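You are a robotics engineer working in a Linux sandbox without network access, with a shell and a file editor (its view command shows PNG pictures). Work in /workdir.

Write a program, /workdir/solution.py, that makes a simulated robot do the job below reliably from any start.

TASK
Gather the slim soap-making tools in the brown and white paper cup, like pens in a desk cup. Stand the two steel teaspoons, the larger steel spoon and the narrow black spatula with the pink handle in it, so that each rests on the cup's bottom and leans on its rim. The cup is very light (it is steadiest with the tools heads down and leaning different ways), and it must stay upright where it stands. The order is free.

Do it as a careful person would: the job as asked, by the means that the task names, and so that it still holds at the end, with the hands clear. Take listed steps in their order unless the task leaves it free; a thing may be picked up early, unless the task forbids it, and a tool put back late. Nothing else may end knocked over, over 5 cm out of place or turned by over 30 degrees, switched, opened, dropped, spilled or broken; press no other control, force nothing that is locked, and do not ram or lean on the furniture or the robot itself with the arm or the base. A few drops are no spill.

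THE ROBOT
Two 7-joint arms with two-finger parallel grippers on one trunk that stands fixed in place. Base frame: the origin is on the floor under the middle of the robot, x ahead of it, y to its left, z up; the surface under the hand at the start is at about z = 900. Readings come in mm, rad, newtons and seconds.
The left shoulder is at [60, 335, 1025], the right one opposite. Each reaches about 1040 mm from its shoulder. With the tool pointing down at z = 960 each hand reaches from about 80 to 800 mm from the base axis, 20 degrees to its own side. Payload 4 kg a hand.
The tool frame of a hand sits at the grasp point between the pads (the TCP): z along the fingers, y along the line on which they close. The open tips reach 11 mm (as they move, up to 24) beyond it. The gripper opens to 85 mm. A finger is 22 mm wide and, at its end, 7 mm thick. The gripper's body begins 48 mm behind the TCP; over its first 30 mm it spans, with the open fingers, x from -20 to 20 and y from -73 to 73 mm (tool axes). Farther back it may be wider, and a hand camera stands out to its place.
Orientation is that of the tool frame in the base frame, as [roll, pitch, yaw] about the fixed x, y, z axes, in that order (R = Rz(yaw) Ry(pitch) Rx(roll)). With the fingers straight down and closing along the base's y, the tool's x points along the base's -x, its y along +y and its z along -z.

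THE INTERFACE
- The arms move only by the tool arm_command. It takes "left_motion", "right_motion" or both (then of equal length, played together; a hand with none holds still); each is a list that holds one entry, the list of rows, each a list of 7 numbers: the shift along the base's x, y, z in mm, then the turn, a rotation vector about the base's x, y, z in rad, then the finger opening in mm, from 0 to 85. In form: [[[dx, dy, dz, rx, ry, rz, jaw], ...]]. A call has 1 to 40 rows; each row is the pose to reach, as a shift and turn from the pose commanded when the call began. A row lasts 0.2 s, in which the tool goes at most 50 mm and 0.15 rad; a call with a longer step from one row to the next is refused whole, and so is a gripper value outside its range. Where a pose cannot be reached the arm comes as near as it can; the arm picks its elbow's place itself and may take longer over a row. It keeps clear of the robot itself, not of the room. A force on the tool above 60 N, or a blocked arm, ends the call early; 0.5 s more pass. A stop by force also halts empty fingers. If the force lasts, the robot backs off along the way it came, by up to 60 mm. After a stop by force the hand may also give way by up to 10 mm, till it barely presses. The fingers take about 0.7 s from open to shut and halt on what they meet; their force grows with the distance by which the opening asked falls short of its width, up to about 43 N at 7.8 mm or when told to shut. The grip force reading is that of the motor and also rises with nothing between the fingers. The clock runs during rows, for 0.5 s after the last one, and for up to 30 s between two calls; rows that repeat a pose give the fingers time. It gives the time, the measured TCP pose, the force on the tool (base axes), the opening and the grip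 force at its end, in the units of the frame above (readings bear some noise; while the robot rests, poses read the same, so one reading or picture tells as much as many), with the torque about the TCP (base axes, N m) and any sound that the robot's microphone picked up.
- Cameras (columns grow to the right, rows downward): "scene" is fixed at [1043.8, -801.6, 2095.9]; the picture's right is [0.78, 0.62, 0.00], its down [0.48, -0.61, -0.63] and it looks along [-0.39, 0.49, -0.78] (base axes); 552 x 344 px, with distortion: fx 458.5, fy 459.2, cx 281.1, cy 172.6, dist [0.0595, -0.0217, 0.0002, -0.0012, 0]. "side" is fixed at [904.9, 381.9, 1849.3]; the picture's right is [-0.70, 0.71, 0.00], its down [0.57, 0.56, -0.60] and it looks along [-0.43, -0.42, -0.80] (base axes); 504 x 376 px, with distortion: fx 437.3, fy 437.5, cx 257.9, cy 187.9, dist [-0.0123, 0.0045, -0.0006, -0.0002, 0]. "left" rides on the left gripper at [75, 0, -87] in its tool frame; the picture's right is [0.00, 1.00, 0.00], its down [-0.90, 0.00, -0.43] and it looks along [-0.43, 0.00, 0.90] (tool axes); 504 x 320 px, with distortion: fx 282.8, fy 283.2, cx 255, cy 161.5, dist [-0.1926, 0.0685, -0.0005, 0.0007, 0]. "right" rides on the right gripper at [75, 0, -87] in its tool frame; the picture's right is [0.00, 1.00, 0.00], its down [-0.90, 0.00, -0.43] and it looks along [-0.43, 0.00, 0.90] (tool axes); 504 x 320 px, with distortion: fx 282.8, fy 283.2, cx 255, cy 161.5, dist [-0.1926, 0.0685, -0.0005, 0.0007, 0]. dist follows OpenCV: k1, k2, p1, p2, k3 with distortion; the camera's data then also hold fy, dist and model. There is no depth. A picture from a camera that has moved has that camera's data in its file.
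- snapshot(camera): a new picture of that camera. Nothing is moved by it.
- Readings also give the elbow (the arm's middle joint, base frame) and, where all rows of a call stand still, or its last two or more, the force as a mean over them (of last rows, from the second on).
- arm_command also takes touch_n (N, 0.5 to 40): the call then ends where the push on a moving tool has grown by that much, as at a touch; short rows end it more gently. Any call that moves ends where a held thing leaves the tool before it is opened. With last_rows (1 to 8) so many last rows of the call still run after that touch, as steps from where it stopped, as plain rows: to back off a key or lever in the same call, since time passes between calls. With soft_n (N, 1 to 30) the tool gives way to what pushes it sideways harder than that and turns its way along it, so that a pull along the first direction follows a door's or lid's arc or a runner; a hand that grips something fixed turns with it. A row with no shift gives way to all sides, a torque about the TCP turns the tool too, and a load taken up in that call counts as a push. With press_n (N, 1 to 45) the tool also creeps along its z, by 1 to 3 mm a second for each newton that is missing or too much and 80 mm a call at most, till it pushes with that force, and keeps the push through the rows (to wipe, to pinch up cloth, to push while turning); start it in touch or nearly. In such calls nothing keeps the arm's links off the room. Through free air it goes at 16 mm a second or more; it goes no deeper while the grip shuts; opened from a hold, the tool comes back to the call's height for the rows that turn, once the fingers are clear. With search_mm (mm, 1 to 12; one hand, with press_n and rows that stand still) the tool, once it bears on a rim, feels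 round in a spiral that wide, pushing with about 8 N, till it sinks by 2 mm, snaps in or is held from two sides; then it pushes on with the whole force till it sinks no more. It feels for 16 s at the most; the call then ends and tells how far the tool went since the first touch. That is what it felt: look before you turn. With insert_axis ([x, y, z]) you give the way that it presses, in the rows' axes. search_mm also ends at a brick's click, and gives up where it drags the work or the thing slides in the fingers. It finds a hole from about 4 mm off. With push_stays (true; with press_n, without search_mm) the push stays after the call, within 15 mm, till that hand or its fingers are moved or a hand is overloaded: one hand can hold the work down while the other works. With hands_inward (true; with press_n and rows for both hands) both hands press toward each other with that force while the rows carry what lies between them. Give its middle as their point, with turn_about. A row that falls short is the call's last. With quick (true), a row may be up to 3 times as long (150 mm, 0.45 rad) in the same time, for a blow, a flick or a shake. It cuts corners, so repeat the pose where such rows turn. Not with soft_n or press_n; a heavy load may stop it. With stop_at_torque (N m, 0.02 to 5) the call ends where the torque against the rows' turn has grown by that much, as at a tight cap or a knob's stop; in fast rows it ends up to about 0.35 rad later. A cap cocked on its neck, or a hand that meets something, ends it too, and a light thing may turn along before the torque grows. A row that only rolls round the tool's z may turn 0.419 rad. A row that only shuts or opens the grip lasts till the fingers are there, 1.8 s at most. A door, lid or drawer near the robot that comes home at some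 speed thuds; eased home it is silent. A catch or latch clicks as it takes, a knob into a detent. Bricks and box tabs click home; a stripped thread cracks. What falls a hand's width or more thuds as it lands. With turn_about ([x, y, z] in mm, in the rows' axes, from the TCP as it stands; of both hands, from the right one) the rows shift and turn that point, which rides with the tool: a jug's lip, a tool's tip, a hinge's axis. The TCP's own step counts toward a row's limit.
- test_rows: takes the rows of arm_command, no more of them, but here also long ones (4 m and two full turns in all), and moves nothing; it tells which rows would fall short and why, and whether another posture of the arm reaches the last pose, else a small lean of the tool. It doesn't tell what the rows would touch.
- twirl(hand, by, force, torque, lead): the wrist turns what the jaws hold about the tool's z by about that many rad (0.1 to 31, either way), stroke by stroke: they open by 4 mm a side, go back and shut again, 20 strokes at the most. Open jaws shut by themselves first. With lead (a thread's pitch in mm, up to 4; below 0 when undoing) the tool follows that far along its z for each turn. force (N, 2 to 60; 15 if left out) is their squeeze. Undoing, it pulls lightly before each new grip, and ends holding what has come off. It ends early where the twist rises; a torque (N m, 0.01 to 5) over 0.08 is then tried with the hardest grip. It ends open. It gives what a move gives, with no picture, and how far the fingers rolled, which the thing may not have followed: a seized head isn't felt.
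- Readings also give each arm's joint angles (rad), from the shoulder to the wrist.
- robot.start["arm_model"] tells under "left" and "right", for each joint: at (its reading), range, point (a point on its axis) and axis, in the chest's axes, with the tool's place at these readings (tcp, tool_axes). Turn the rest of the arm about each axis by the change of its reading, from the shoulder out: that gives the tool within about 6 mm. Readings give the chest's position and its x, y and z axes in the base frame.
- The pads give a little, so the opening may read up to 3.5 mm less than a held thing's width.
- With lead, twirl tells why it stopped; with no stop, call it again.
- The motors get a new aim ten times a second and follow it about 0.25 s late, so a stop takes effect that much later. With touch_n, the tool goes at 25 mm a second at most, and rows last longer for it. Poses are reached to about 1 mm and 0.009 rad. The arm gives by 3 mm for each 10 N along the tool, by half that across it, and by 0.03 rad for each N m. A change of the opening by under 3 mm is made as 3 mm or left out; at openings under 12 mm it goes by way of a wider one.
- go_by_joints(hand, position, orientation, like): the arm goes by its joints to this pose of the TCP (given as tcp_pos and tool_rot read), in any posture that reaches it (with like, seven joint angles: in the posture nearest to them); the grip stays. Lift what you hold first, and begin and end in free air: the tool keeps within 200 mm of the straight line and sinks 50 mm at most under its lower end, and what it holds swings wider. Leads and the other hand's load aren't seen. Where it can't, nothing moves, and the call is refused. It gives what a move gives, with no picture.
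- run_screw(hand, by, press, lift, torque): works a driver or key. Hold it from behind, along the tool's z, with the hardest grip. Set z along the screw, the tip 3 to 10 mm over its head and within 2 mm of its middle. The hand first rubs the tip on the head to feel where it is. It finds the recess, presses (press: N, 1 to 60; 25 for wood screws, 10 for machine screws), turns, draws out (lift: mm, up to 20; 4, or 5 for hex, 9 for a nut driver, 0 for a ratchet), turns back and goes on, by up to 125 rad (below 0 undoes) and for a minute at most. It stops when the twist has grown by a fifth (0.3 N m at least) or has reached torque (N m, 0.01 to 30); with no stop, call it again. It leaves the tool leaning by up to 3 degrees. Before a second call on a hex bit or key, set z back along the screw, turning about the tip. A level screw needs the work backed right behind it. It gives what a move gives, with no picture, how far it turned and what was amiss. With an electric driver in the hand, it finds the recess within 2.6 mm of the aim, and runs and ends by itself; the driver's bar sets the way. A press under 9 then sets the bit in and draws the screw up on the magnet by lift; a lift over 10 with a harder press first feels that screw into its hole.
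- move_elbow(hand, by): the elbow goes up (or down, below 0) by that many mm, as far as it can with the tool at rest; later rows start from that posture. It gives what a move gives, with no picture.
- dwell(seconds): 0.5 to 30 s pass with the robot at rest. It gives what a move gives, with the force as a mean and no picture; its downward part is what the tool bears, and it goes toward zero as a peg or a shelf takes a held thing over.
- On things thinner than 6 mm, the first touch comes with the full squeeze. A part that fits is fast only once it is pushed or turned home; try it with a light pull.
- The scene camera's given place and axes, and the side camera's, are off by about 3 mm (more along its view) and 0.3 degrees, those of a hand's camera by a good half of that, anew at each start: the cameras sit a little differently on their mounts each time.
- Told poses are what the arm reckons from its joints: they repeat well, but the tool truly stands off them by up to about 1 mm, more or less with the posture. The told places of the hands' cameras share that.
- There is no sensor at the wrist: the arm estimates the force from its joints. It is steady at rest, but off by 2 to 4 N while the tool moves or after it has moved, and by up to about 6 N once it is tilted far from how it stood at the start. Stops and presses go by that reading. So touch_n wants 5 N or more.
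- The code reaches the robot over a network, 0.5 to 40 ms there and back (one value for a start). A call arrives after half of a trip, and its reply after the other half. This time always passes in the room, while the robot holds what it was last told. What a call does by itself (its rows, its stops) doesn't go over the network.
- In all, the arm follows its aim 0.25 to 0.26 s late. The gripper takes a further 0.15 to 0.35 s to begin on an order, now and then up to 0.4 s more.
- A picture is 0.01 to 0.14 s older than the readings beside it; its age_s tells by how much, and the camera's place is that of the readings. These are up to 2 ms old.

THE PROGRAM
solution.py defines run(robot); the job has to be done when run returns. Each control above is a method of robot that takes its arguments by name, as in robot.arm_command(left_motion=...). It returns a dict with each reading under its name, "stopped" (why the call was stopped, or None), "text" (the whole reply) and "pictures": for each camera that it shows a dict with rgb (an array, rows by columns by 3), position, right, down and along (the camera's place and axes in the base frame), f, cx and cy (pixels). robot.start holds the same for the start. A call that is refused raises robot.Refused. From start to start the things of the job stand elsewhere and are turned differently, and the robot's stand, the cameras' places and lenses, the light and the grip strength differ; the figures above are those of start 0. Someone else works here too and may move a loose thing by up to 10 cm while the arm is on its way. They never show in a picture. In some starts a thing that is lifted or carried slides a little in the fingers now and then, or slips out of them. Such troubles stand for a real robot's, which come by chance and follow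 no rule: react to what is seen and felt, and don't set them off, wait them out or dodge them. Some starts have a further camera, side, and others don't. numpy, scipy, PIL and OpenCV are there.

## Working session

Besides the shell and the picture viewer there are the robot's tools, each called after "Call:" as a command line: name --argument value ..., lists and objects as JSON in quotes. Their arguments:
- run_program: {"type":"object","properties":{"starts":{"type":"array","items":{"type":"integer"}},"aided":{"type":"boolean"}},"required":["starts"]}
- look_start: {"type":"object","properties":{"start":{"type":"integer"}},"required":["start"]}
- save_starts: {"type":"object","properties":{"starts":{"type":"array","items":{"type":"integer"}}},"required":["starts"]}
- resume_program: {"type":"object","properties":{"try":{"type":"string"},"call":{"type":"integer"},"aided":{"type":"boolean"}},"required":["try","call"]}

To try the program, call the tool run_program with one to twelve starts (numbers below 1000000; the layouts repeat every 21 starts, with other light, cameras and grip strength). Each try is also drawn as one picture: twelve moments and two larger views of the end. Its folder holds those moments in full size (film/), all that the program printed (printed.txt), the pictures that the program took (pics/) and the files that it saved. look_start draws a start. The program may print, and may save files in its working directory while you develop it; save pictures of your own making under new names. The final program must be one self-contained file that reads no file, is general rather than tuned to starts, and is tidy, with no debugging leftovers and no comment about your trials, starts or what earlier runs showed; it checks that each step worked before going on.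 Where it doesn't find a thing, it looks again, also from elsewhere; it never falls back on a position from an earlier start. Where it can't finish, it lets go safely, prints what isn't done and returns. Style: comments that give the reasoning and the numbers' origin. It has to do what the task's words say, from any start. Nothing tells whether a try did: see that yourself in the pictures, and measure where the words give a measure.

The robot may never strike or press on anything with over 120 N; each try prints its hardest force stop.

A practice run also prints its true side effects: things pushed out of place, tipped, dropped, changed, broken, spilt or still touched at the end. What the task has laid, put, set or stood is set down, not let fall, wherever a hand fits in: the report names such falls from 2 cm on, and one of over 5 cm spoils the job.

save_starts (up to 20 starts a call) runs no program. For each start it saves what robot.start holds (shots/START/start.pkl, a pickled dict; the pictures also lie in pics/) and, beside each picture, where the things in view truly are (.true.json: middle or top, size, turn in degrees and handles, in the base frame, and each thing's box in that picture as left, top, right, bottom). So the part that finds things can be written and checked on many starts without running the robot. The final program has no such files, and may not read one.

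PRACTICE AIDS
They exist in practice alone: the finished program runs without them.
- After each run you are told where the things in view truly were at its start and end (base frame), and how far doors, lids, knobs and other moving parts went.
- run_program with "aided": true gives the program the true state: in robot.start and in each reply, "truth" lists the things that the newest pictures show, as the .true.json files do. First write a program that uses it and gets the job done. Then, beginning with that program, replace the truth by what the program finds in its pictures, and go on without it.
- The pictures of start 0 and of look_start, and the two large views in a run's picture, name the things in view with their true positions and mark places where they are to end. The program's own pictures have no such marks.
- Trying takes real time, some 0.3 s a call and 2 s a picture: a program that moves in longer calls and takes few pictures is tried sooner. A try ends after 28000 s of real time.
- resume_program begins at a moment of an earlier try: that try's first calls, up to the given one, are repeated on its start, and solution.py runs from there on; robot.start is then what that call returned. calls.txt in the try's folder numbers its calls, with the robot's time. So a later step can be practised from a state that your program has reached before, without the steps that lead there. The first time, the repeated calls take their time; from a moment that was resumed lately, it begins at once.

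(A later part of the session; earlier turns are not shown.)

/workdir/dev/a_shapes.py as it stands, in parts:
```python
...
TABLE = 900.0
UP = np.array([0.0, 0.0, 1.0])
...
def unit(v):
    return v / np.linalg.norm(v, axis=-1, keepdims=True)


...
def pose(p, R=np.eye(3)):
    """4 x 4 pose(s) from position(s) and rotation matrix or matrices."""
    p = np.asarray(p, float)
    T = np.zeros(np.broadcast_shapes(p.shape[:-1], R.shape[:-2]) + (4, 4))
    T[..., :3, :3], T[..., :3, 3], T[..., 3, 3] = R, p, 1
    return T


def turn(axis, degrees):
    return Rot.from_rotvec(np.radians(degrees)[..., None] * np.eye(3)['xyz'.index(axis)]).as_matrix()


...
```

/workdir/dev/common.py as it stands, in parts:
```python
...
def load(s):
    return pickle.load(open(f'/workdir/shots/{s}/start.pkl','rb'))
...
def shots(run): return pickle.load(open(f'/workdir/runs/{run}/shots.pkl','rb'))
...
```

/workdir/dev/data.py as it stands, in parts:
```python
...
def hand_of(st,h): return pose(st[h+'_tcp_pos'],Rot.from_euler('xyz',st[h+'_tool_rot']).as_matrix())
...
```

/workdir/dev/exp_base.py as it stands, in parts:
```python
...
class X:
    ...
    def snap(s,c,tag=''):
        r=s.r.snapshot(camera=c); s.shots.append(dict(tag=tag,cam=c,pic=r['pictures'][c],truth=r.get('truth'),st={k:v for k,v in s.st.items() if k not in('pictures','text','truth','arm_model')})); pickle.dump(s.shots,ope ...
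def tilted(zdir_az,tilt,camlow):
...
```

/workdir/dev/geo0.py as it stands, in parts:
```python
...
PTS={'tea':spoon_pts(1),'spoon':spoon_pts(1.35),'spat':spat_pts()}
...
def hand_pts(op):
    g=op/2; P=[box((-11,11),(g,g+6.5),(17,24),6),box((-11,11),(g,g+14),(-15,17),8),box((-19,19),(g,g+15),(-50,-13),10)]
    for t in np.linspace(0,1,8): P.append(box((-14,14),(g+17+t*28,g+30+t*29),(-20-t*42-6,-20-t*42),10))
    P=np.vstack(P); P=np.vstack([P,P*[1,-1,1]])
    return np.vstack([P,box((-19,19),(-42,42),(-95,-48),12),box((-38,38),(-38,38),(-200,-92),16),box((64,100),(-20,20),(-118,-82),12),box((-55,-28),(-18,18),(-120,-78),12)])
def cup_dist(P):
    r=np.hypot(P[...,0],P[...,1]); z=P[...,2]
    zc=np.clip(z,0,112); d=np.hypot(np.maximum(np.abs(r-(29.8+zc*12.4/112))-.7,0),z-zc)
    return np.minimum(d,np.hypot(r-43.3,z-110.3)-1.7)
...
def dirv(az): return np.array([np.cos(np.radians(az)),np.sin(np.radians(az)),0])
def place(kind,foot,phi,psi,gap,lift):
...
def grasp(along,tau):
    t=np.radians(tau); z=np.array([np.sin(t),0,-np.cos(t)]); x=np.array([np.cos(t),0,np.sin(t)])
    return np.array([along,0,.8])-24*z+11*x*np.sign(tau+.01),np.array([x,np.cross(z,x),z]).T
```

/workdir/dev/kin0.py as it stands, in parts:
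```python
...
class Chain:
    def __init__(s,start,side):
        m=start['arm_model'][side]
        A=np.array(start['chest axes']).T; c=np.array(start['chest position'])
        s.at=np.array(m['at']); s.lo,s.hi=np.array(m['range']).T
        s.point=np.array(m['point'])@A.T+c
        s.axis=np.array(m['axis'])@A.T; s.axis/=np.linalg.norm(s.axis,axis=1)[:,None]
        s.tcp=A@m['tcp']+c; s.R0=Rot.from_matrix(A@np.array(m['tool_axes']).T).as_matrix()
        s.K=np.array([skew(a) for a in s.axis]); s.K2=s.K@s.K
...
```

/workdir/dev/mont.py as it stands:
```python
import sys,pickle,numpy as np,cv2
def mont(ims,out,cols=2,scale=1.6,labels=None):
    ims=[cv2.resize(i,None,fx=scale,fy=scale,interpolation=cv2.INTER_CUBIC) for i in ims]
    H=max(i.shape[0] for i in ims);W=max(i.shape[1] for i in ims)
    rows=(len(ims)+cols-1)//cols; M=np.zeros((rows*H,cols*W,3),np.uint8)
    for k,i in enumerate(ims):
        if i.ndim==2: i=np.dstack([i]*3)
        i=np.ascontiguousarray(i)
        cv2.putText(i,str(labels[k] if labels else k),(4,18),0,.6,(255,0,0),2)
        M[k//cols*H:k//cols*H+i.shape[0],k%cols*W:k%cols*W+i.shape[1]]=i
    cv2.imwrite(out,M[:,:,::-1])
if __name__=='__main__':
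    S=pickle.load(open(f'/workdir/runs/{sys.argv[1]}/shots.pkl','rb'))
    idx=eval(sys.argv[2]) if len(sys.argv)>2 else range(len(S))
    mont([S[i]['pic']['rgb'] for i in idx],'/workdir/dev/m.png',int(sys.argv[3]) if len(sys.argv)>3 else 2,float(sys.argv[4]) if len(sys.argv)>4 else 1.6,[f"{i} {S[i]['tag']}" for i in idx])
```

View /workdir/dev/m.png

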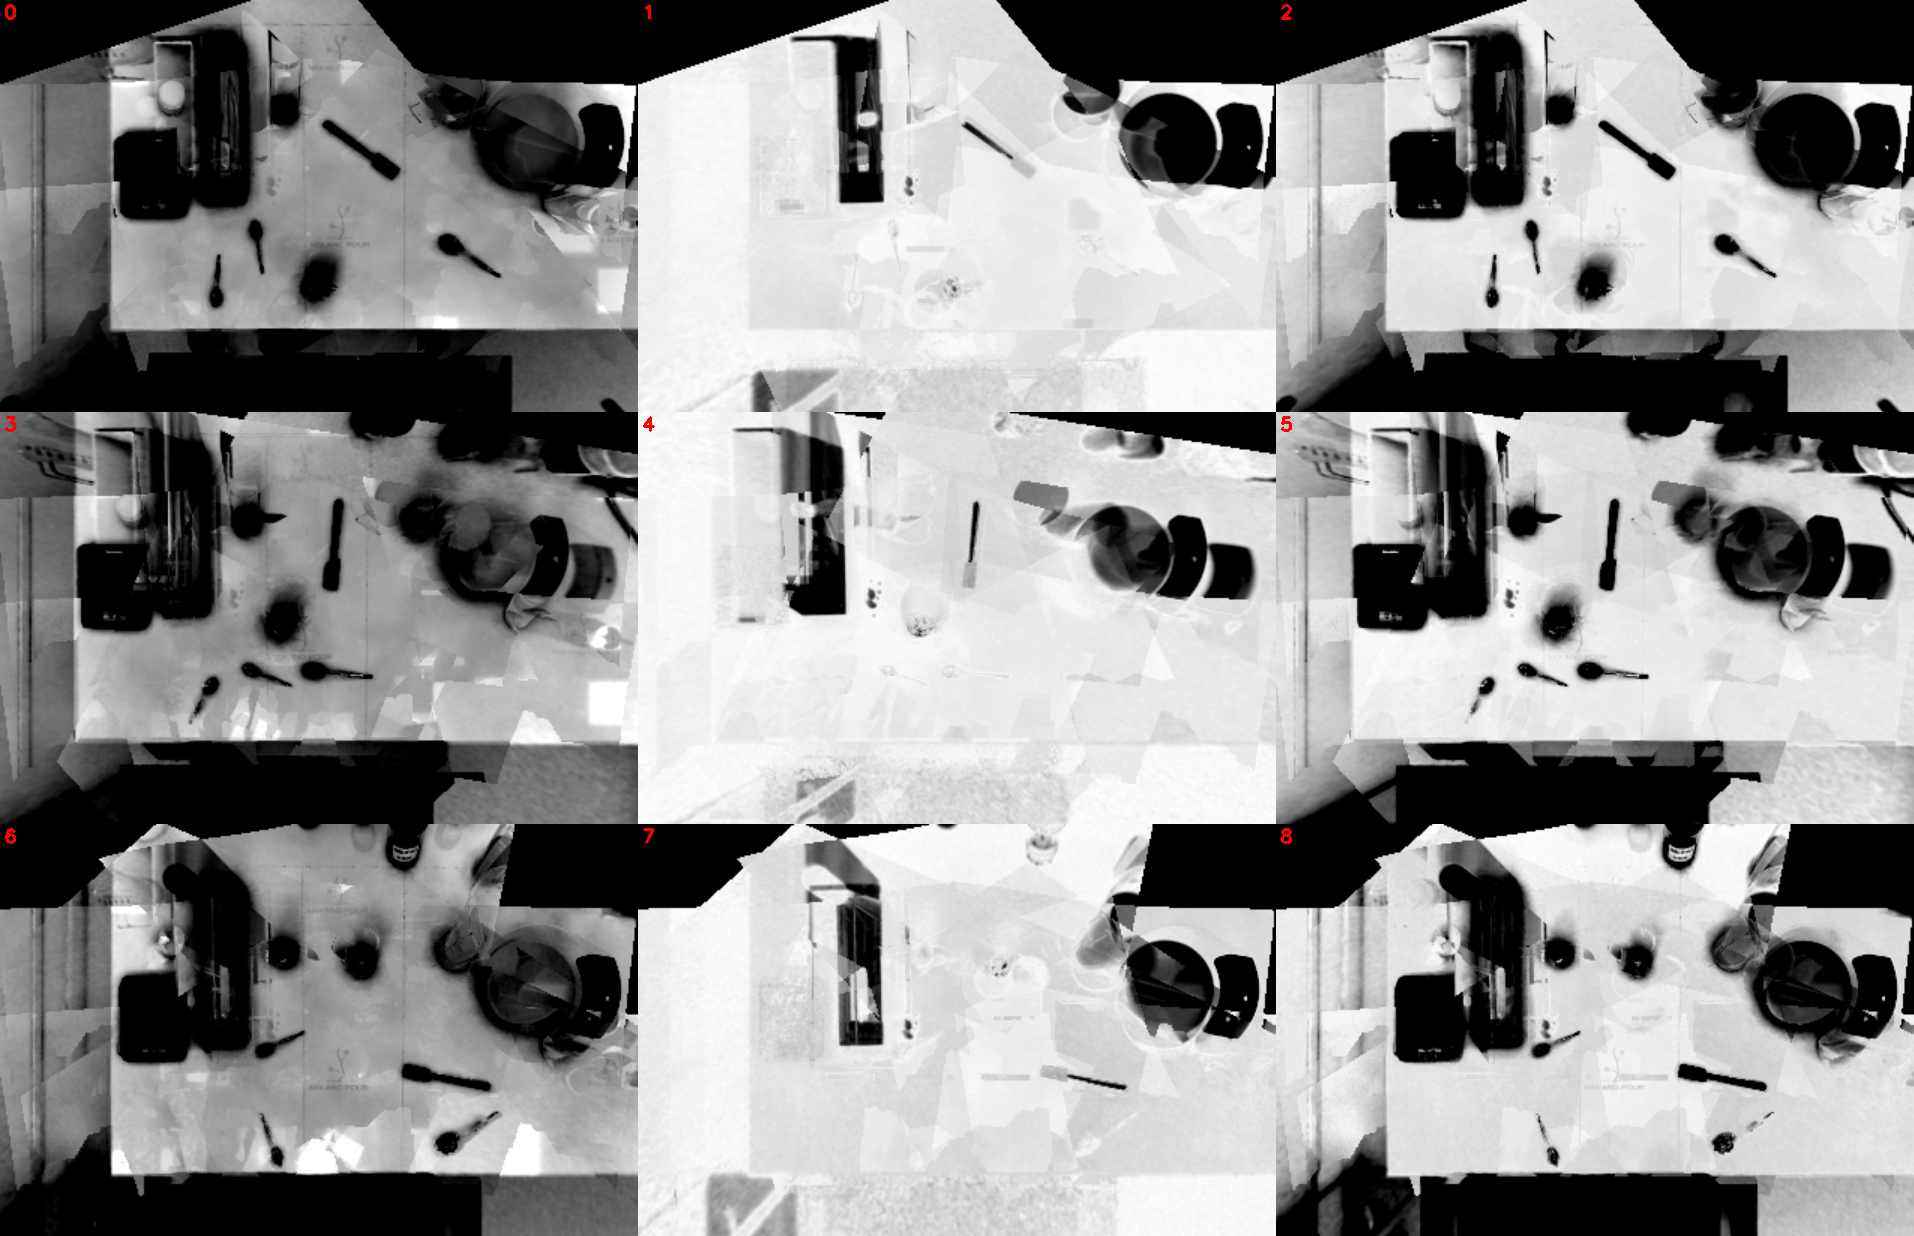

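```bash
cd /workdir/dev; cat > tol.py <<'E'
from geo0 import *
np.set_printoptions(precision=0,suppress=True,linewidth=200)
D={'tea':(-38,8.4),'spoon':(-50,11),'spat':(-50,14.4)}
H={k:hand_pts(d[1]+7) for k,d in D.items()}
SL=[('tea',(10,11),30,25,7),('tea',(4,-11.5),-27,-22,7),('spoon',(-14,0),185,5,3),('spat',(-1,10),-80,5,3)]
old=[]
for k,f,phi,psi0,gap in SL:
    P,r=PTS[k]; print(k,'rows: tau, cols: delta -30..30;  tool-cup / hand-cup / tool-old / hand-old')
    for tau in(20,25,30,35,40,45):
        line=''
        for d in(-30,-20,-10,0,10,20,30):
            p,R=place(k,f,phi,psi0+d,gap,2); Q=P@R.T+p; gp,gR=grasp(D[k][0],tau); Hh=H[k]@(R@gR).T+p+R@gp
            c=[cup_dist(Q[Q[:,2]<60]).min()-r,cup_dist(Hh).min(),20,20]
            if old:
                S=(Q[None,Q[:,2]<130]+np.arange(0,120,4)[:,None,None]*[0,0,1]).reshape(-1,3)
                c[2]=min(t.query(S,distance_upper_bound=25)[0].min()-r-ro for t,ro in old); c[3]=min(t.query(Hh,distance_upper_bound=25)[0].min()-ro for t,ro in old)
            line+=' | '+' '.join('%2.0f'%min(x,20) for x in c)
        print(tau,'tilt %2.0f'%np.degrees(np.arccos(-(R@gR)[2,2])),line)
    p,R=place(k,f,phi,psi0,0,0); old.append((cKDTree(P@R.T+p),r))
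E
python tol.py
```

```text
tea rows: tau, cols: delta -30..30;  tool-cup / hand-cup / tool-old / hand-old
20 tilt 66  |  2 -1 20 20 |  3 -1 20 20 |  4 -1 20 20 |  4  0 20 20 |  5 -1 20 20 |  5 -1 20 20 |  5  0 20 20
25 tilt 61  |  2 -1 20 20 |  3 -1 20 20 |  4  1 20 20 |  4  2 20 20 |  5  1 20 20 |  5 -0 20 20 |  5 -1 20 20
30 tilt 56  |  2 -1 20 20 |  3 -0 20 20 |  4  1 20 20 |  4  2 20 20 |  5  1 20 20 |  5  0 20 20 |  5  0 20 20
35 tilt 51  |  2 -0 20 20 |  3  0 20 20 |  4  1 20 20 |  4  2 20 20 |  5  1 20 20 |  5  0 20 20 |  5 -0 20 20
40 tilt 46  |  2  0 20 20 |  3  1 20 20 |  4  1 20 20 |  4  2 20 20 |  5  1 20 20 |  5  0 20 20 |  5 -0 20 20
45 tilt 41  |  2  0 20 20 |  3  1 20 20 |  4  1 20 20 |  4  2 20 20 |  5  1 20 20 |  5  0 20 20 |  5  0 20 20
tea rows: tau, cols: delta -30..30;  tool-cup / hand-cup / tool-old / hand-old
20 tilt 61  |  8 -1  1  1 |  8 -1  1  2 |  7 -1  2  4 |  6  1  3  6 |  5  0  4 10 |  4 -0  5 14 |  3 -1  5 17
25 tilt 56  |  8 -1  1  1 |  8 -2  1  2 |  7  0  2  4 |  6  2  3  7 |  5  0  4 11 |  4  0  5 14 |  3 -1  5 18
30 tilt 51  |  8 -1  1 -0 |  8  0  1  3 |  7  2  2  4 |  6  2  3  8 |  5  0  4 11 |  4 -0  5 14 |  3 -1  5 18
35 tilt 46  |  8 -1  1  0 |  8  0  1  2 |  7  2  2  5 |  6  2  3  9 |  5  0  4 11 |  4  0  5 14 |  3 -1  5 18
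40 tilt 41  |  8 -1  1  1 |  8  0  1  2 |  7  2  2  6 |  6  2  3  9 |  5  0  4 11 |  4  0  5 14 |  3 -1  5 17
45 tilt 36  |  8 -1  1  1 |  8  0  1  3 |  7  2  2  6 |  6  2  3  9 |  5  0  4 11 |  4  0  5 14 |  3 -1  5 17
spoon rows: tau, cols: delta -30..30;  tool-cup / hand-cup / tool-old / hand-old
20 tilt 80  | -1 16 17 20 |  1 16 17 20 |  3 16 16 20 |  4 17 16 20 |  2 17 15 20 | -0 16 13 20 | -2 16 13 20
25 tilt 75  | -1 16 17 20 |  1 16 17 20 |  3 17 16 20 |  4 17 16 20 |  2 17 15 20 | -0 17 13 20 | -2 17 13 20
30 tilt 70  | -1 17 17 20 |  1 17 17 20 |  3 17 16 20 |  4 18 16 20 |  2 18 15 20 | -0 17 13 20 | -2 17 13 20
35 tilt 65  | -1 18 17 20 |  1 18 17 20 |  3 18 16 20 |  4 18 16 20 |  2 18 15 20 | -0 18 13 20 | -2 18 13 20
40 tilt 60  | -1 19 17 20 |  1 19 17 20 |  3 19 16 20 |  4 19 16 20 |  2 19 15 20 | -0 19 13 20 | -2 19 13 20
45 tilt 55  | -1 20 17 20 |  1 20 17 20 |  3 20 16 20 |  4 20 16 20 |  2 20 15 20 | -0 20 13 20 | -2 20 13 20
spat rows: tau, cols: delta -30..30;  tool-cup / hand-cup / tool-old / hand-old
20 tilt 78  |  7 20 -2  2 |  6 20 -0  0 |  6 20  2 -0 |  6 20  4  6 |  6 20  1 11 |  7 20 -1 20 |  7 20 -2 20
25 tilt 73  |  7 20 -2  2 |  6 20 -0  2 |  6 20  2  0 |  6 20  4  6 |  6 20  1 12 |  7 20 -1 20 |  7 20 -2 20
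30 tilt 68  |  7 20 -2  5 |  6 20 -0  6 |  6 20  2  3 |  6 20  4  7 |  6 20  1 14 |  7 20 -1 20 |  7 20 -2 20
35 tilt 64  |  7 20 -2 10 |  6 20 -0  9 |  6 20  2  7 |  6 20  4 10 |  6 20  1 18 |  7 20 -1 20 |  7 20 -2 20
40 tilt 59  |  7 20 -2 14 |  6 20 -0 13 |  6 20  2 12 |  6 20  4 13 |  6 20  1 20 |  7 20 -1 20 |  7 20 -2 20
45 tilt 55  |  7 20 -2 19 |  6 20 -0 16 |  6 20  2 15 |  6 20  4 16 |  6 20  1 20 |  7 20 -1 20 |  7 20 -2 20
```

```bash
cd /workdir/dev; cat > opt2.py <<'E'
from geo0 import *
import sys
np.set_printoptions(precision=1,suppress=True,linewidth=200)
D={'tea':(-38,8.4,21,[12,0,7]),'spoon':(-50,11,45,[16,0,9]),'spat':(-50,14.4,30,[10,0,4])}
H={k:hand_pts(d[1]+6) for k,d in D.items()}; H={k:h[h[:,2]>-70] for k,h in H.items()}
GAP={'tea':12,'spoon':5,'spat':5}
def ev(v,K,dpsi,show=False):
    v=v.reshape(4,4); old=[]; cl=[]; mom=np.zeros(2); m=10; pen=0
    for i,k in enumerate(K):
        f,phi,psi=v[i,:2],v[i,2]*2,v[i,3]*2
        P,r=PTS[k]; p,R=place(k,f,phi,psi,GAP[k],2.5); Q=P@R.T+p
        gp,gR=grasp(D[k][0],30 if k=='tea' else 38); Hh=H[k]@(R@gR).T+p+R@gp
        c=[cup_dist(Q[Q[:,2]<60]).min()-r+2,cup_dist(Hh).min(),9,9]
        if old:
            S=(Q[None,Q[:,2]<130]+np.array([0,6,14,24,36,50,66,85,105])[:,None,None]*[0,0,1]).reshape(-1,3)
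            c[2]=min(t.query(S,distance_upper_bound=13)[0].min()-r-ro for t,ro in old); c[3]=min(t.query(Hh,distance_upper_bound=15)[0].min()-ro-1 for t,ro in old)
        p,R=place(k,f,phi,psi,0,0); old.append((cKDTree(P@R.T+p),r)); mom+=D[k][2]*(p+R@D[k][3])[:2]; m+=D[k][2]
        cl+=c; lean=np.degrees(np.arccos(-R[2,0])); off=(phi-psi+90)%180-90
        d=(41.5*dirv(phi)[:2]-f); slip=abs((np.degrees(np.arctan2(d[1],d[0]))-phi+180)%360-180)
        pen+=max(0,abs(psi)-dpsi)*.3+(k!='spat')*max(0,abs(off)-12)*.1+max(0,np.linalg.norm(mom/m)-20)*.5+max(0,slip-12)*.1+max(0,f@dirv(phi)[:2]-16)*.5
        if show: print(k,'foot',f,'phi %.0f psi %.0f lean %.0f tilt %.0f'%(phi,psi,lean,np.degrees(np.arccos(-(R@gR)[2,2]))),'clear',np.minimum(c,20),'com',mom/m,flush=True)
    cl=np.minimum(cl,12); return np.log(np.exp(-cl).sum())+pen
A=['tea','tea','spoon','spat']
jobs=[(A,[10,11,15,12, 6,-12,-15,-12, -14,0,92,2, -2,10,-40,2]),(A,[10,11,15,12, 6,-12,-15,-12, -14,0,92,2, -2,-8,45,2]),
(['tea','tea','spat','spoon'],[10,11,15,12, 6,-12,-15,-12, -4,8,-42,2, -14,0,92,2]),(['tea','tea','spat','spoon'],[10,11,15,12, 6,-12,-15,-12, -4,-8,45,2, -14,0,92,2])]
for K,v0 in jobs[int(sys.argv[1])::2]:
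    a=(K,22)
    v=np.array(v0,float); fb=ev(v,*a); rng=np.random.default_rng(0)
    for it in range(4000):
        w=v+rng.normal(size=16)*(rng.random(16)<.25)*2.5*(1-it/4300); f=ev(w,*a)
        if f<fb: v,fb=w,f
    print('score',round(-fb,2)); ev(v,*a,True)
E
(OMP_NUM_THREADS=1 python opt2.py 0 > o1.txt &) ; OMP_NUM_THREADS=1 python opt2.py 1 > o2.txt; sleep 5; cat o1.txt o2.txt
```

```text
score 3.73
tea foot [13.7  8.3] phi 26 psi 22 lean 9 tilt 51 clear [6.5 6.6 9.  9. ] com [17.  9.]
tea foot [  4.1 -10.5] phi -30 psi -22 lean 13 tilt 47 clear [ 9.5  6.1  5.  10. ] com [17.9 -0.8]
spoon foot [-16.2   0.2] phi 189 psi 5 lean 13 tilt 65 clear [ 5.8 19.8 20.  20. ] com [-4.  -2.5]
spat foot [-1.7  9. ] phi -71 psi 0 lean 23 tilt 51 clear [ 9.  20.   4.8  8.1] com [-1.4 -9.3]
score 3.51
tea foot [13.5  8.7] phi 27 psi 22 lean 9 tilt 51 clear [6.5 6.6 9.  9. ] com [16.8  9.3]
tea foot [  4.4 -10.7] phi -32 psi -22 lean 13 tilt 47 clear [ 9.2  5.9  5.  11.1] com [17.7 -0.9]
spat foot [-0.6 11.9] phi -76 psi -0 lean 24 tilt 53 clear [ 6.5 20.   5.2 20. ] com [ 12.8 -12. ]
spoon foot [-15.5  -5.8] phi 186 psi 13 lean 13 tilt 65 clear [ 5.8 19.6  5.  20. ] com [-2.1 -9. ]
score 3.8
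tea foot [12.8 10.1] phi 28 psi 22 lean 9 tilt 51 clear [6.3 6.3 9.  9. ] com [16.5  9.8]
tea foot [  4.  -10.5] phi -29 psi -17 lean 13 tilt 47 clear [ 9.1  5.6  5.3 11. ] com [17.6 -0.2]
spoon foot [-16.3   1.1] phi 194 psi 6 lean 14 tilt 65 clear [ 6.  19.3 20.  20. ] com [-3.8 -3.2]
spat foot [-1.1 -6.2] phi 81 psi -12 lean 22 tilt 53 clear [10.  20.   5.1 20. ] com [-0.8  5.1]
score 4.0
tea foot [15.3  4.3] phi 19 psi 22 lean 9 tilt 51 clear [6.7 6.5 9.  9. ] com [18.3  5.9]
tea foot [  3.5 -10.3] phi -31 psi -22 lean 13 tilt 47 clear [9.7 6.1 6.1 9.1] com [18.5 -2.7]
spat foot [-1.1  2.2] phi 65 psi 9 lean 18 tilt 44 clear [ 6.2 20.   5.7 20. ] com [15.8  9.8]
spoon foot [-15.9  -3.6] phi 203 psi 18 lean 13 tilt 65 clear [ 5.8 19.8  6.2 20. ] com [0.5 2.3]
```

```bash
cd /workdir/dev; cat > c_arm.py <<'E'


def spin(axis, angle):
    """Rotation matrices about y or z, for an array of angles in rad."""
    i, j, k = (2, 0, 1) if axis == 'y' else (0, 1, 2)
    R = np.zeros(np.shape(angle) + (3, 3))
    R[..., i, i] = R[..., j, j] = np.cos(angle)
    R[..., j, i], R[..., i, j], R[..., k, k] = np.sin(angle), -np.sin(angle), 1
    return R


def between(a, b, shares):
    """Poses on the straight way from a to b."""
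    shares = np.asarray(shares, float)[:, None]
    swing = Rot.from_matrix(b[:3, :3] @ a[:3, :3].T).as_rotvec()
    return pose(a[:3, 3] + shares * (b - a)[:3, 3], Rot.from_rotvec(shares * swing).as_matrix() @ a[:3, :3])


def apart(a, b):
    """Distance (mm) and angle (rad) between two poses."""
    return np.linalg.norm((b - a)[:3, 3]), Rot.from_matrix(b[:3, :3] @ a[:3, :3].T).magnitude()


def chain(waypoints, mm, rad):
    """Poses in steps of at most so many mm and rad along the waypoints, without the first."""
    legs = []
    for a, b in zip(waypoints, waypoints[1:]):
        n = int(max(np.divide(apart(a, b), (mm, rad)))) + 1
        legs.append(between(a, b, np.arange(1, n + 1) / n))
    return np.concatenate(legs)


def pointing(azimuth, tilt):
    """Fingers tilted from straight down toward an azimuth, with the camera on that side."""
    return turn('z', np.asarray(azimuth, float)) @ turn('y', -np.asarray(tilt, float)) @ turn('x', np.array(180.0))


class Linkage:
    """The arm as ball, hinge and ball."""

    SWIVELS = np.radians(np.arange(-60, 61, 12.0))

    def __init__(self, start, side):
        model = start['arm_model'][side]
        points = np.array(model['point'] + [model['tcp']]) @ np.array(start['chest axes']) + start['chest position']
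        self.shoulder = points[1]
        self.upper, self.fore, self.hand = np.linalg.norm(np.diff(points[1::2], axis=0), axis=1)
        self.low, self.high = np.array(model['range'], float).T
        self.low[3] = 0.25

    def forward(self, q):
        upper = spin('z', -q[..., 0]) @ spin('y', q[..., 1])
        fore = upper @ spin('z', q[..., 2]) @ spin('y', q[..., 3])
        R = fore @ spin('z', q[..., 4]) @ spin('y', q[..., 5]) @ spin('z', q[..., 6] + np.pi)
        return pose(self.shoulder + self.upper * upper[..., 2] + self.fore * fore[..., 2] + self.hand * R[..., 2], R)

    def postures(self, T):
        """Joint angles and their strain for each elbow place and both wrist bends: [..., posture, joint]."""
        T = T[..., None, :, :]
        line = T[..., :3, 3] - self.hand * T[..., :3, 2] - self.shoulder
        span = np.linalg.norm(line, axis=-1, keepdims=True)
        line = line / span
        left = unit(np.cross(UP, line))
        out = np.cos(self.SWIVELS)[:, None] * np.cross(line, left) + np.sin(self.SWIVELS)[:, None] * left
        cos = ((self.upper ** 2 + span ** 2 - self.fore ** 2) / (2 * self.upper * span)).clip(-1, 1)
        upper, hinge = cos * line + np.sqrt(1 - cos ** 2) * out, np.cross(out, line)
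        q4 = np.arccos(((span[..., 0] ** 2 - self.upper ** 2 - self.fore ** 2) / (2 * self.upper * self.fore)).clip(-1, 1))
        ahead = np.where((upper[..., :2] * line[..., :2]).sum(-1) < 0, -1, 1)
        q1, q2 = -np.arctan2(ahead * upper[..., 1], ahead * upper[..., 0]), ahead * np.arccos(upper[..., 2].clip(-1, 1))
        R = spin('z', -q1) @ spin('y', q2)
        q3 = np.arctan2(-(hinge * R[..., 0]).sum(-1), (hinge * R[..., 1]).sum(-1))
        M = np.swapaxes(R @ spin('z', q3) @ spin('y', q4), -1, -2) @ T[..., :3, :3]
        q = np.concatenate([np.stack(np.broadcast_arrays(
            q1, q2, q3, q4, np.arctan2(s * M[..., 1, 2], s * M[..., 0, 2]), s * np.arccos(M[..., 2, 2].clip(-1, 1)),
            np.arctan2(-s * M[..., 2, 1], s * M[..., 2, 0])), -1) for s in (1, -1)], -2)
        room = np.minimum(q - self.low, self.high - q)
        elbow = np.tile(self.shoulder[2] + self.upper * upper[..., 2], 2)
        strain = ((1 - room / 0.45).clip(0) ** 2).sum(-1) * 2 + (1 - np.abs(q[..., 5]) / 0.4).clip(0) ** 2 * 2 \
            + 0.5 * np.tile(self.SWIVELS, 2) ** 2 + 0.3 * (np.abs(q[..., 4]) - 1.6).clip(0)
        return q, np.where((room.min(-1) > 0.08) & (elbow > TABLE + 270), strain, np.inf)

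    def follow(self, path):
        """Like postures, for paths [..., step]: the angles at each step, and the worst strain of keeping to one posture."""
        q, strain = self.postures(path)
        jump = np.abs(np.diff(q[..., 4:], axis=-3)).max((-1, -3), initial=0)
        return q, np.where(jump < 1.2, strain.max(-2), np.inf)
E
cat > t10.py <<'E'
from data import *
exec(open('c_arm.py').read())
for run,s in(('011_start8',8),('010_start2',2)):
  st=load(s)
  for sh in shots(run)[::2]:
    h=sh['cam']
    if h not in('left','right'): continue
    L=Linkage(st,h); q=np.array(sh['st'][h+'_joint angles']); H=hand_of(sh['st'],h); d=apart(L.forward(q),H)
    Q,c=L.postures(H); k=np.abs(Q-q).sum(1).argmin(); b=c.argmin()
    print(h,sh['tag'],'fk err %.1f %.3f'%d,q,'near',k,Q[k],'%.2f'%c[k],'best',b,'%.2f'%c[b],'ik err %.2f'%max(apart(L.forward(x),H)[0]+100*apart(L.forward(x),H)[1] for x in Q))
print(L.shoulder,L.upper,L.fore,L.hand,pointing(0,30))
E
python t10.py
```

```text
left survey fk err 5.9 0.001 [ 0.18 -0.03  0.33  1.46  0.01  1.26  0.01] near 5 [-0.14 -0.03  0.    1.46  0.    1.26  0.  ] 0.00 best 5 0.00 ik err 0.00
left survey fk err 8.2 0.002 [ 0.17  0.07 -0.26  1.36  0.02  1.26 -0.01] near 5 [ 0.43  0.06 -0.    1.37  0.01  1.26 -0.01] 0.00 best 5 0.00 ik err 0.00
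right survey fk err 131.7 0.174 [-0.1   0.75  0.05  0.3  -0.05  1.65  0.02] near 5 [ 0.09  0.73 -0.    0.35  0.01  1.62 -0.  ] 1.22 best 5 1.22 ik err 0.00
left cup fk err 7.3 0.001 [ 0.21  0.01 -0.14  2.03 -0.07  0.17  0.08] near 5 [ 0.37  0.01  0.    2.04  0.03  0.17 -0.03] 0.69 best 3 0.09 ik err 0.00
left mica spoon fk err 7.4 0.002 [ 0.35  0.12 -0.02  1.69 -0.01  0.89  0.02] near 5 [ 0.39  0.12 -0.    1.69 -0.    0.89  0.  ] 0.00 best 5 0.00 ik err 0.00
right pre fk err 480.8 1.465 [-0.03  0.99 -0.72  0.83  0.1   1.67  1.92] near 3 [-0.04  0.94  0.5   0.83  0.07  1.68 -2.  ] 0.16 best 4 0.12 ik err 0.00
right up fk err 480.5 1.478 [ 0.25  0.7  -0.58  0.65  0.38  1.85  1.8 ] near 7 [-0.62  0.69 -0.54  0.64  0.35  1.86 -2.11] 0.81 best 5 0.59 ik err 0.00
right after fk err 741.2 0.877 [ 0.16  0.58 -0.66  1.29  0.88  0.56  2.43] near 7 [-0.93  0.58 -0.7   1.29  0.69  0.51  2.77] 0.35 best 4 0.02 ik err 0.00
left pre fk err 14.4 0.002 [-0.87  0.33 -0.94  2.05 -0.28  0.6   1.17] near 6 [-0.74  0.25 -0.78  2.08 -0.44  0.62  1.29] 0.02 best 5 0.00 ik err 0.00
left up fk err 16.0 0.001 [-1.04  0.08 -0.99  1.69 -0.41  1.16  1.15] near 6 [-1.45  0.14 -1.51  1.71 -0.31  1.11  1.01] 0.02 best 5 0.00 ik err 0.00
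left after fk err 12.2 0.000 [-0.22  0.6  -1.03  1.38  0.97  0.66  2.45] near 8 [-0.24  0.59 -1.07  1.39  1.    0.68  2.43] 0.20 best 3 0.09 ik err 0.00
right pre fk err 70.7 2.818 [-0.55  0.65 -0.45  1.46 -0.33  1.3   2.01] near 6 [ 0.07  0.62 -0.34  1.47  0.71  1.48 -2.33] 0.02 best 5 0.00 ik err 0.00
right up fk err 69.8 2.817 [-0.54  0.54 -0.48  1.11 -0.35  1.7   1.81] near 6 [ 0.07  0.51 -0.36  1.13  0.7   1.85 -2.06] 0.66 best 3 0.15 ik err 0.00
right after fk err 747.3 0.173 [ 0.7   0.43 -0.24  1.62  1.58  0.8   1.28] near 16 [-0.88  0.43  0.    1.61  1.64 -0.72  1.85] 0.01 best 5 0.00 ik err 0.00
right pre fk err 241.0 0.946 [ 0.44  0.5  -0.01  1.66  0.75  0.73 -1.42] near 15 [-0.2   0.53  0.39  1.65  2.17 -0.87 -1.56] 0.19 best 5 0.00 ik err 0.00
right up fk err 242.2 0.941 [ 0.39  0.36 -0.07  1.33  0.56  1.11 -1.09] near 5 [-0.45  0.37 -0.    1.32 -0.53  1.11  1.08] 0.00 best 5 0.00 ik err 0.00
right after fk err 620.7 0.788 [ 0.02  0.41 -0.74  1.48  1.05  0.54  1.74] near 8 [-1.25  0.54 -1.18  1.48  0.99  0.52  3.01] inf best 5 0.01 ik err 0.00
[  58.4 -335.3 1025. ] 420.74815507616904 314.49503970651114 309.5005492725336 [[ 0.87 -0.    0.5 ]
 [ 0.   -1.   -0.  ]
 [ 0.5   0.   -0.87]]
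```

```bash
cd /workdir/dev; python - <<'E'
s=open('c_arm.py').read()
s=s.replace("""        self.upper, self.fore, self.hand = np.linalg.norm(np.diff(points[1::2], axis=0), axis=1)
""","""        limbs = np.diff(points[1::2], axis=0)
        self.upper, self.fore, self.hand = np.linalg.norm(limbs, axis=1)
        self.sense = np.ones(7)
        self.sense[::2] = np.sign((np.vstack([-UP, limbs]) * (np.array(model['axis'])[::2] @ start['chest axes'])).sum(1))
""")
open('c_arm.py','w').write(s)
E
sed -i "s/q=np.array(sh\['st'\]\[h+'_joint angles'\])/q=np.array(sh['st'][h+'_joint angles'])*L.sense/" t10.py; python t10.py | grep right; python - <<'E'
import sys; sys.path.insert(0,'/workdir/dev')
from data import *
exec(open('/workdir/dev/c_arm.py').read())
for s in range(40):
    st=load(s); o=''
    for h in('left','right'):
        L=Linkage(st,h); q=np.array(st[h+'_joint angles'])*L.sense; H=hand_of(st,h); o+=f' {h} {H[:3,3].round()} {q} {apart(L.forward(q),H)[0]:.0f}'
    if s<21: print(s,o)
E
```

```text
right survey fk err 6.4 0.002 [ 0.1   0.75 -0.05  0.3   0.05  1.65 -0.02] near 5 [ 0.09  0.73 -0.    0.35  0.01  1.62 -0.  ] 1.22 best 5 1.22 ik err 0.00
right pre fk err 8.8 0.001 [ 0.03  0.99  0.72  0.83 -0.1   1.67 -1.92] near 2 [ 0.03  0.98  0.74  0.83 -0.1   1.68 -1.91] 0.27 best 4 0.12 ik err 0.00
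right up fk err 6.5 0.002 [-0.25  0.7   0.58  0.65 -0.38  1.85 -1.8 ] near 3 [-0.27  0.69  0.54  0.64 -0.35  1.86 -1.81] 0.81 best 5 0.59 ik err 0.00
right after fk err 6.8 0.001 [-0.16  0.58  0.66  1.29 -0.88  0.56 -2.43] near 3 [-0.15  0.58  0.7   1.29 -0.92  0.59 -2.4 ] 0.09 best 4 0.02 ik err 0.00
right pre fk err 8.6 0.001 [ 0.55  0.65  0.45  1.46  0.33  1.3  -2.01] near 4 [ 0.47  0.62  0.34  1.47  0.39  1.31 -2.05] 0.02 best 5 0.00 ik err 0.00
right up fk err 9.0 0.001 [ 0.54  0.54  0.48  1.11  0.35  1.7  -1.81] near 4 [ 0.46  0.51  0.36  1.13  0.41  1.71 -1.84] 0.16 best 3 0.15 ik err 0.00
right after fk err 3.5 0.003 [-0.7   0.43  0.24  1.62 -1.58  0.8  -1.28] near 4 [-0.58  0.45  0.43  1.61 -1.62  0.89 -1.29] 0.03 best 5 0.00 ik err 0.00
right pre fk err 6.9 0.003 [-0.44  0.5   0.01  1.66 -0.75  0.73  1.42] near 5 [-0.45  0.5  -0.    1.65 -0.74  0.74  1.43] 0.00 best 5 0.00 ik err 0.00
right up fk err 6.3 0.001 [-0.39  0.36  0.07  1.33 -0.56  1.11  1.09] near 5 [-0.45  0.37 -0.    1.32 -0.53  1.11  1.08] 0.00 best 5 0.00 ik err 0.00
right after fk err 7.5 0.001 [-0.02  0.41  0.74  1.48 -1.05  0.54 -1.74] near 3 [ 0.06  0.43  0.89  1.48 -1.15  0.61 -1.68] 0.09 best 5 0.01 ik err 0.00
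0  left [ 420.  189. 1137.] [-0.05  0.21 -0.55  1.36  0.11  1.6   2.66] 9 right [ 435. -148. 1135.] [-0.04  0.3   0.59  1.27 -0.17  1.62 -2.54] 8
1  left [ 390.  244. 1158.] [-0.71  0.19 -1.18  1.41  0.18  1.66  2.69] 13 right [ 455.  -72. 1096.] [-0.4   0.4   0.29  1.21 -0.11  1.54 -2.47] 7
2  left [ 443.  123. 1096.] [ 0.13  0.34 -0.53  1.33  0.17  1.51  2.49] 8 right [ 421. -185. 1124.] [ 0.28  0.28  0.9   1.39 -0.21  1.57 -2.55] 10
3  left [ 444.  118. 1134.] [ 0.17  0.34 -0.52  1.2   0.17  1.64  2.49] 9 right [ 413. -203. 1145.] [ 0.37  0.25  0.96  1.36 -0.21  1.64 -2.59] 11
4  left [ 455.   62. 1135.] [ 0.51  0.41 -0.15  1.06  0.06  1.67  2.5 ] 7 right [ 320. -197. 1207.] [-1.13 -0.06 -0.61  1.39 -0.04  1.8  -2.63] 8
5  left [ 363.   98. 1190.] [ 0.64  0.18 -0.02  1.2   0.    1.76  2.49] 6 right [ 389. -246. 1174.] [-2.13 -0.26 -1.55  1.41 -0.27  1.72 -2.6 ] 15
6  left [ 402.  223. 1168.] [ 2.35 -0.41  1.52  1.38  0.41  1.77  2.4 ] 14 right [ 444. -119. 1096.] [-0.14  0.35  0.53  1.32 -0.17  1.52 -2.48] 9
7  left [ 356.  122. 1174.] [ 0.57  0.12 -0.04  1.32  0.01  1.7   2.53] 6 right [ 395. -236. 1155.] [ 0.73  0.29  1.36  1.4  -0.29  1.68 -2.55] 13
8  left [ 323.  192. 1198.] [ 0.59 -0.03  0.11  1.4   0.    1.77  2.66] 6 right [ 370.  -67. 1161.] [-0.69  0.23  0.02  1.23 -0.01  1.68 -2.44] 6
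9  left [ 329.  182. 1225.] [ 0.52  0.01  0.02  1.27 -0.    1.86  2.64] 6 right [ 435. -148. 1097.] [ 0.01  0.31  0.65  1.39 -0.19  1.5  -2.51] 9
10  left [ 354.  126. 1173.] [ 0.44  0.12 -0.19  1.33  0.02  1.7   2.52] 7 right [ 324. -190. 1191.] [-0.46 -0.03  0.02  1.42  0.    1.75 -2.66] 7
11  left [ 338.  543. 1178.] [-0.12  0.09  0.62  1.36 -0.05  1.71 -2.42] 9 right [ 343. -154. 1190.] [-0.62  0.05 -0.07  1.34  0.01  1.75 -2.6 ] 6
12  left [ 359.  111. 1170.] [0.63 0.14 0.   1.31 0.   1.7  2.52] 7 right [ 413. -202. 1149.] [ 0.39  0.26  0.99  1.34 -0.22  1.65 -2.57] 11
13  left [ 339.  163. 1182.] [ 0.58  0.03  0.05  1.39 -0.    1.72  2.61] 7 right [ 353. -128. 1157.] [-0.59  0.1   0.01  1.4  -0.    1.64 -2.54] 7
14  left [ 342.  158. 1176.] [0.55 0.04 0.01 1.4  0.   1.7  2.6 ] 7 right [ 366.  -88. 1190.] [-0.66  0.2   0.01  1.18 -0.    1.77 -2.47] 7
15  left [ 465.  579. 1131.] [-0.23  0.42  0.56  1.1  -0.22  1.68 -2.41] 8 right [ 327. -185. 1211.] [-0.59 -0.01 -0.09  1.34 -0.    1.81 -2.65] 7
16  left [ 408.  214. 1128.] [-0.34  0.2  -0.82  1.44  0.14  1.56  2.67] 10 right [ 418. -190. 1144.] [ 0.24  0.25  0.82  1.34 -0.18  1.63 -2.59] 9
17  left [ 362.  102. 1170.] [ 0.62  0.16 -0.03  1.29  0.01  1.7   2.49] 7 right [ 337. -166. 1212.] [-0.51  0.04  0.02  1.28 -0.    1.82 -2.61] 7
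18  left [ 368.  496. 1148.] [ 0.04  0.08  0.6   1.46 -0.04  1.62 -2.58] 9 right [ 334. -316. 1188.] [-1.85 -0.52 -0.99  1.51 -0.46  1.9  -2.38] 11
19  left [ 339.  163. 1171.] [ 0.31  0.04 -0.24  1.42  0.01  1.68  2.6 ] 7 right [ 436. -145. 1096.] [ 0.01  0.32  0.66  1.38 -0.19  1.5  -2.5 ] 9
20  left [ 338.  164. 1200.] [ 0.51  0.04 -0.03  1.32  0.    1.78  2.61] 7 right [ 360. -108. 1183.] [-0.62  0.15  0.01  1.26 -0.    1.74 -2.51] 7
```

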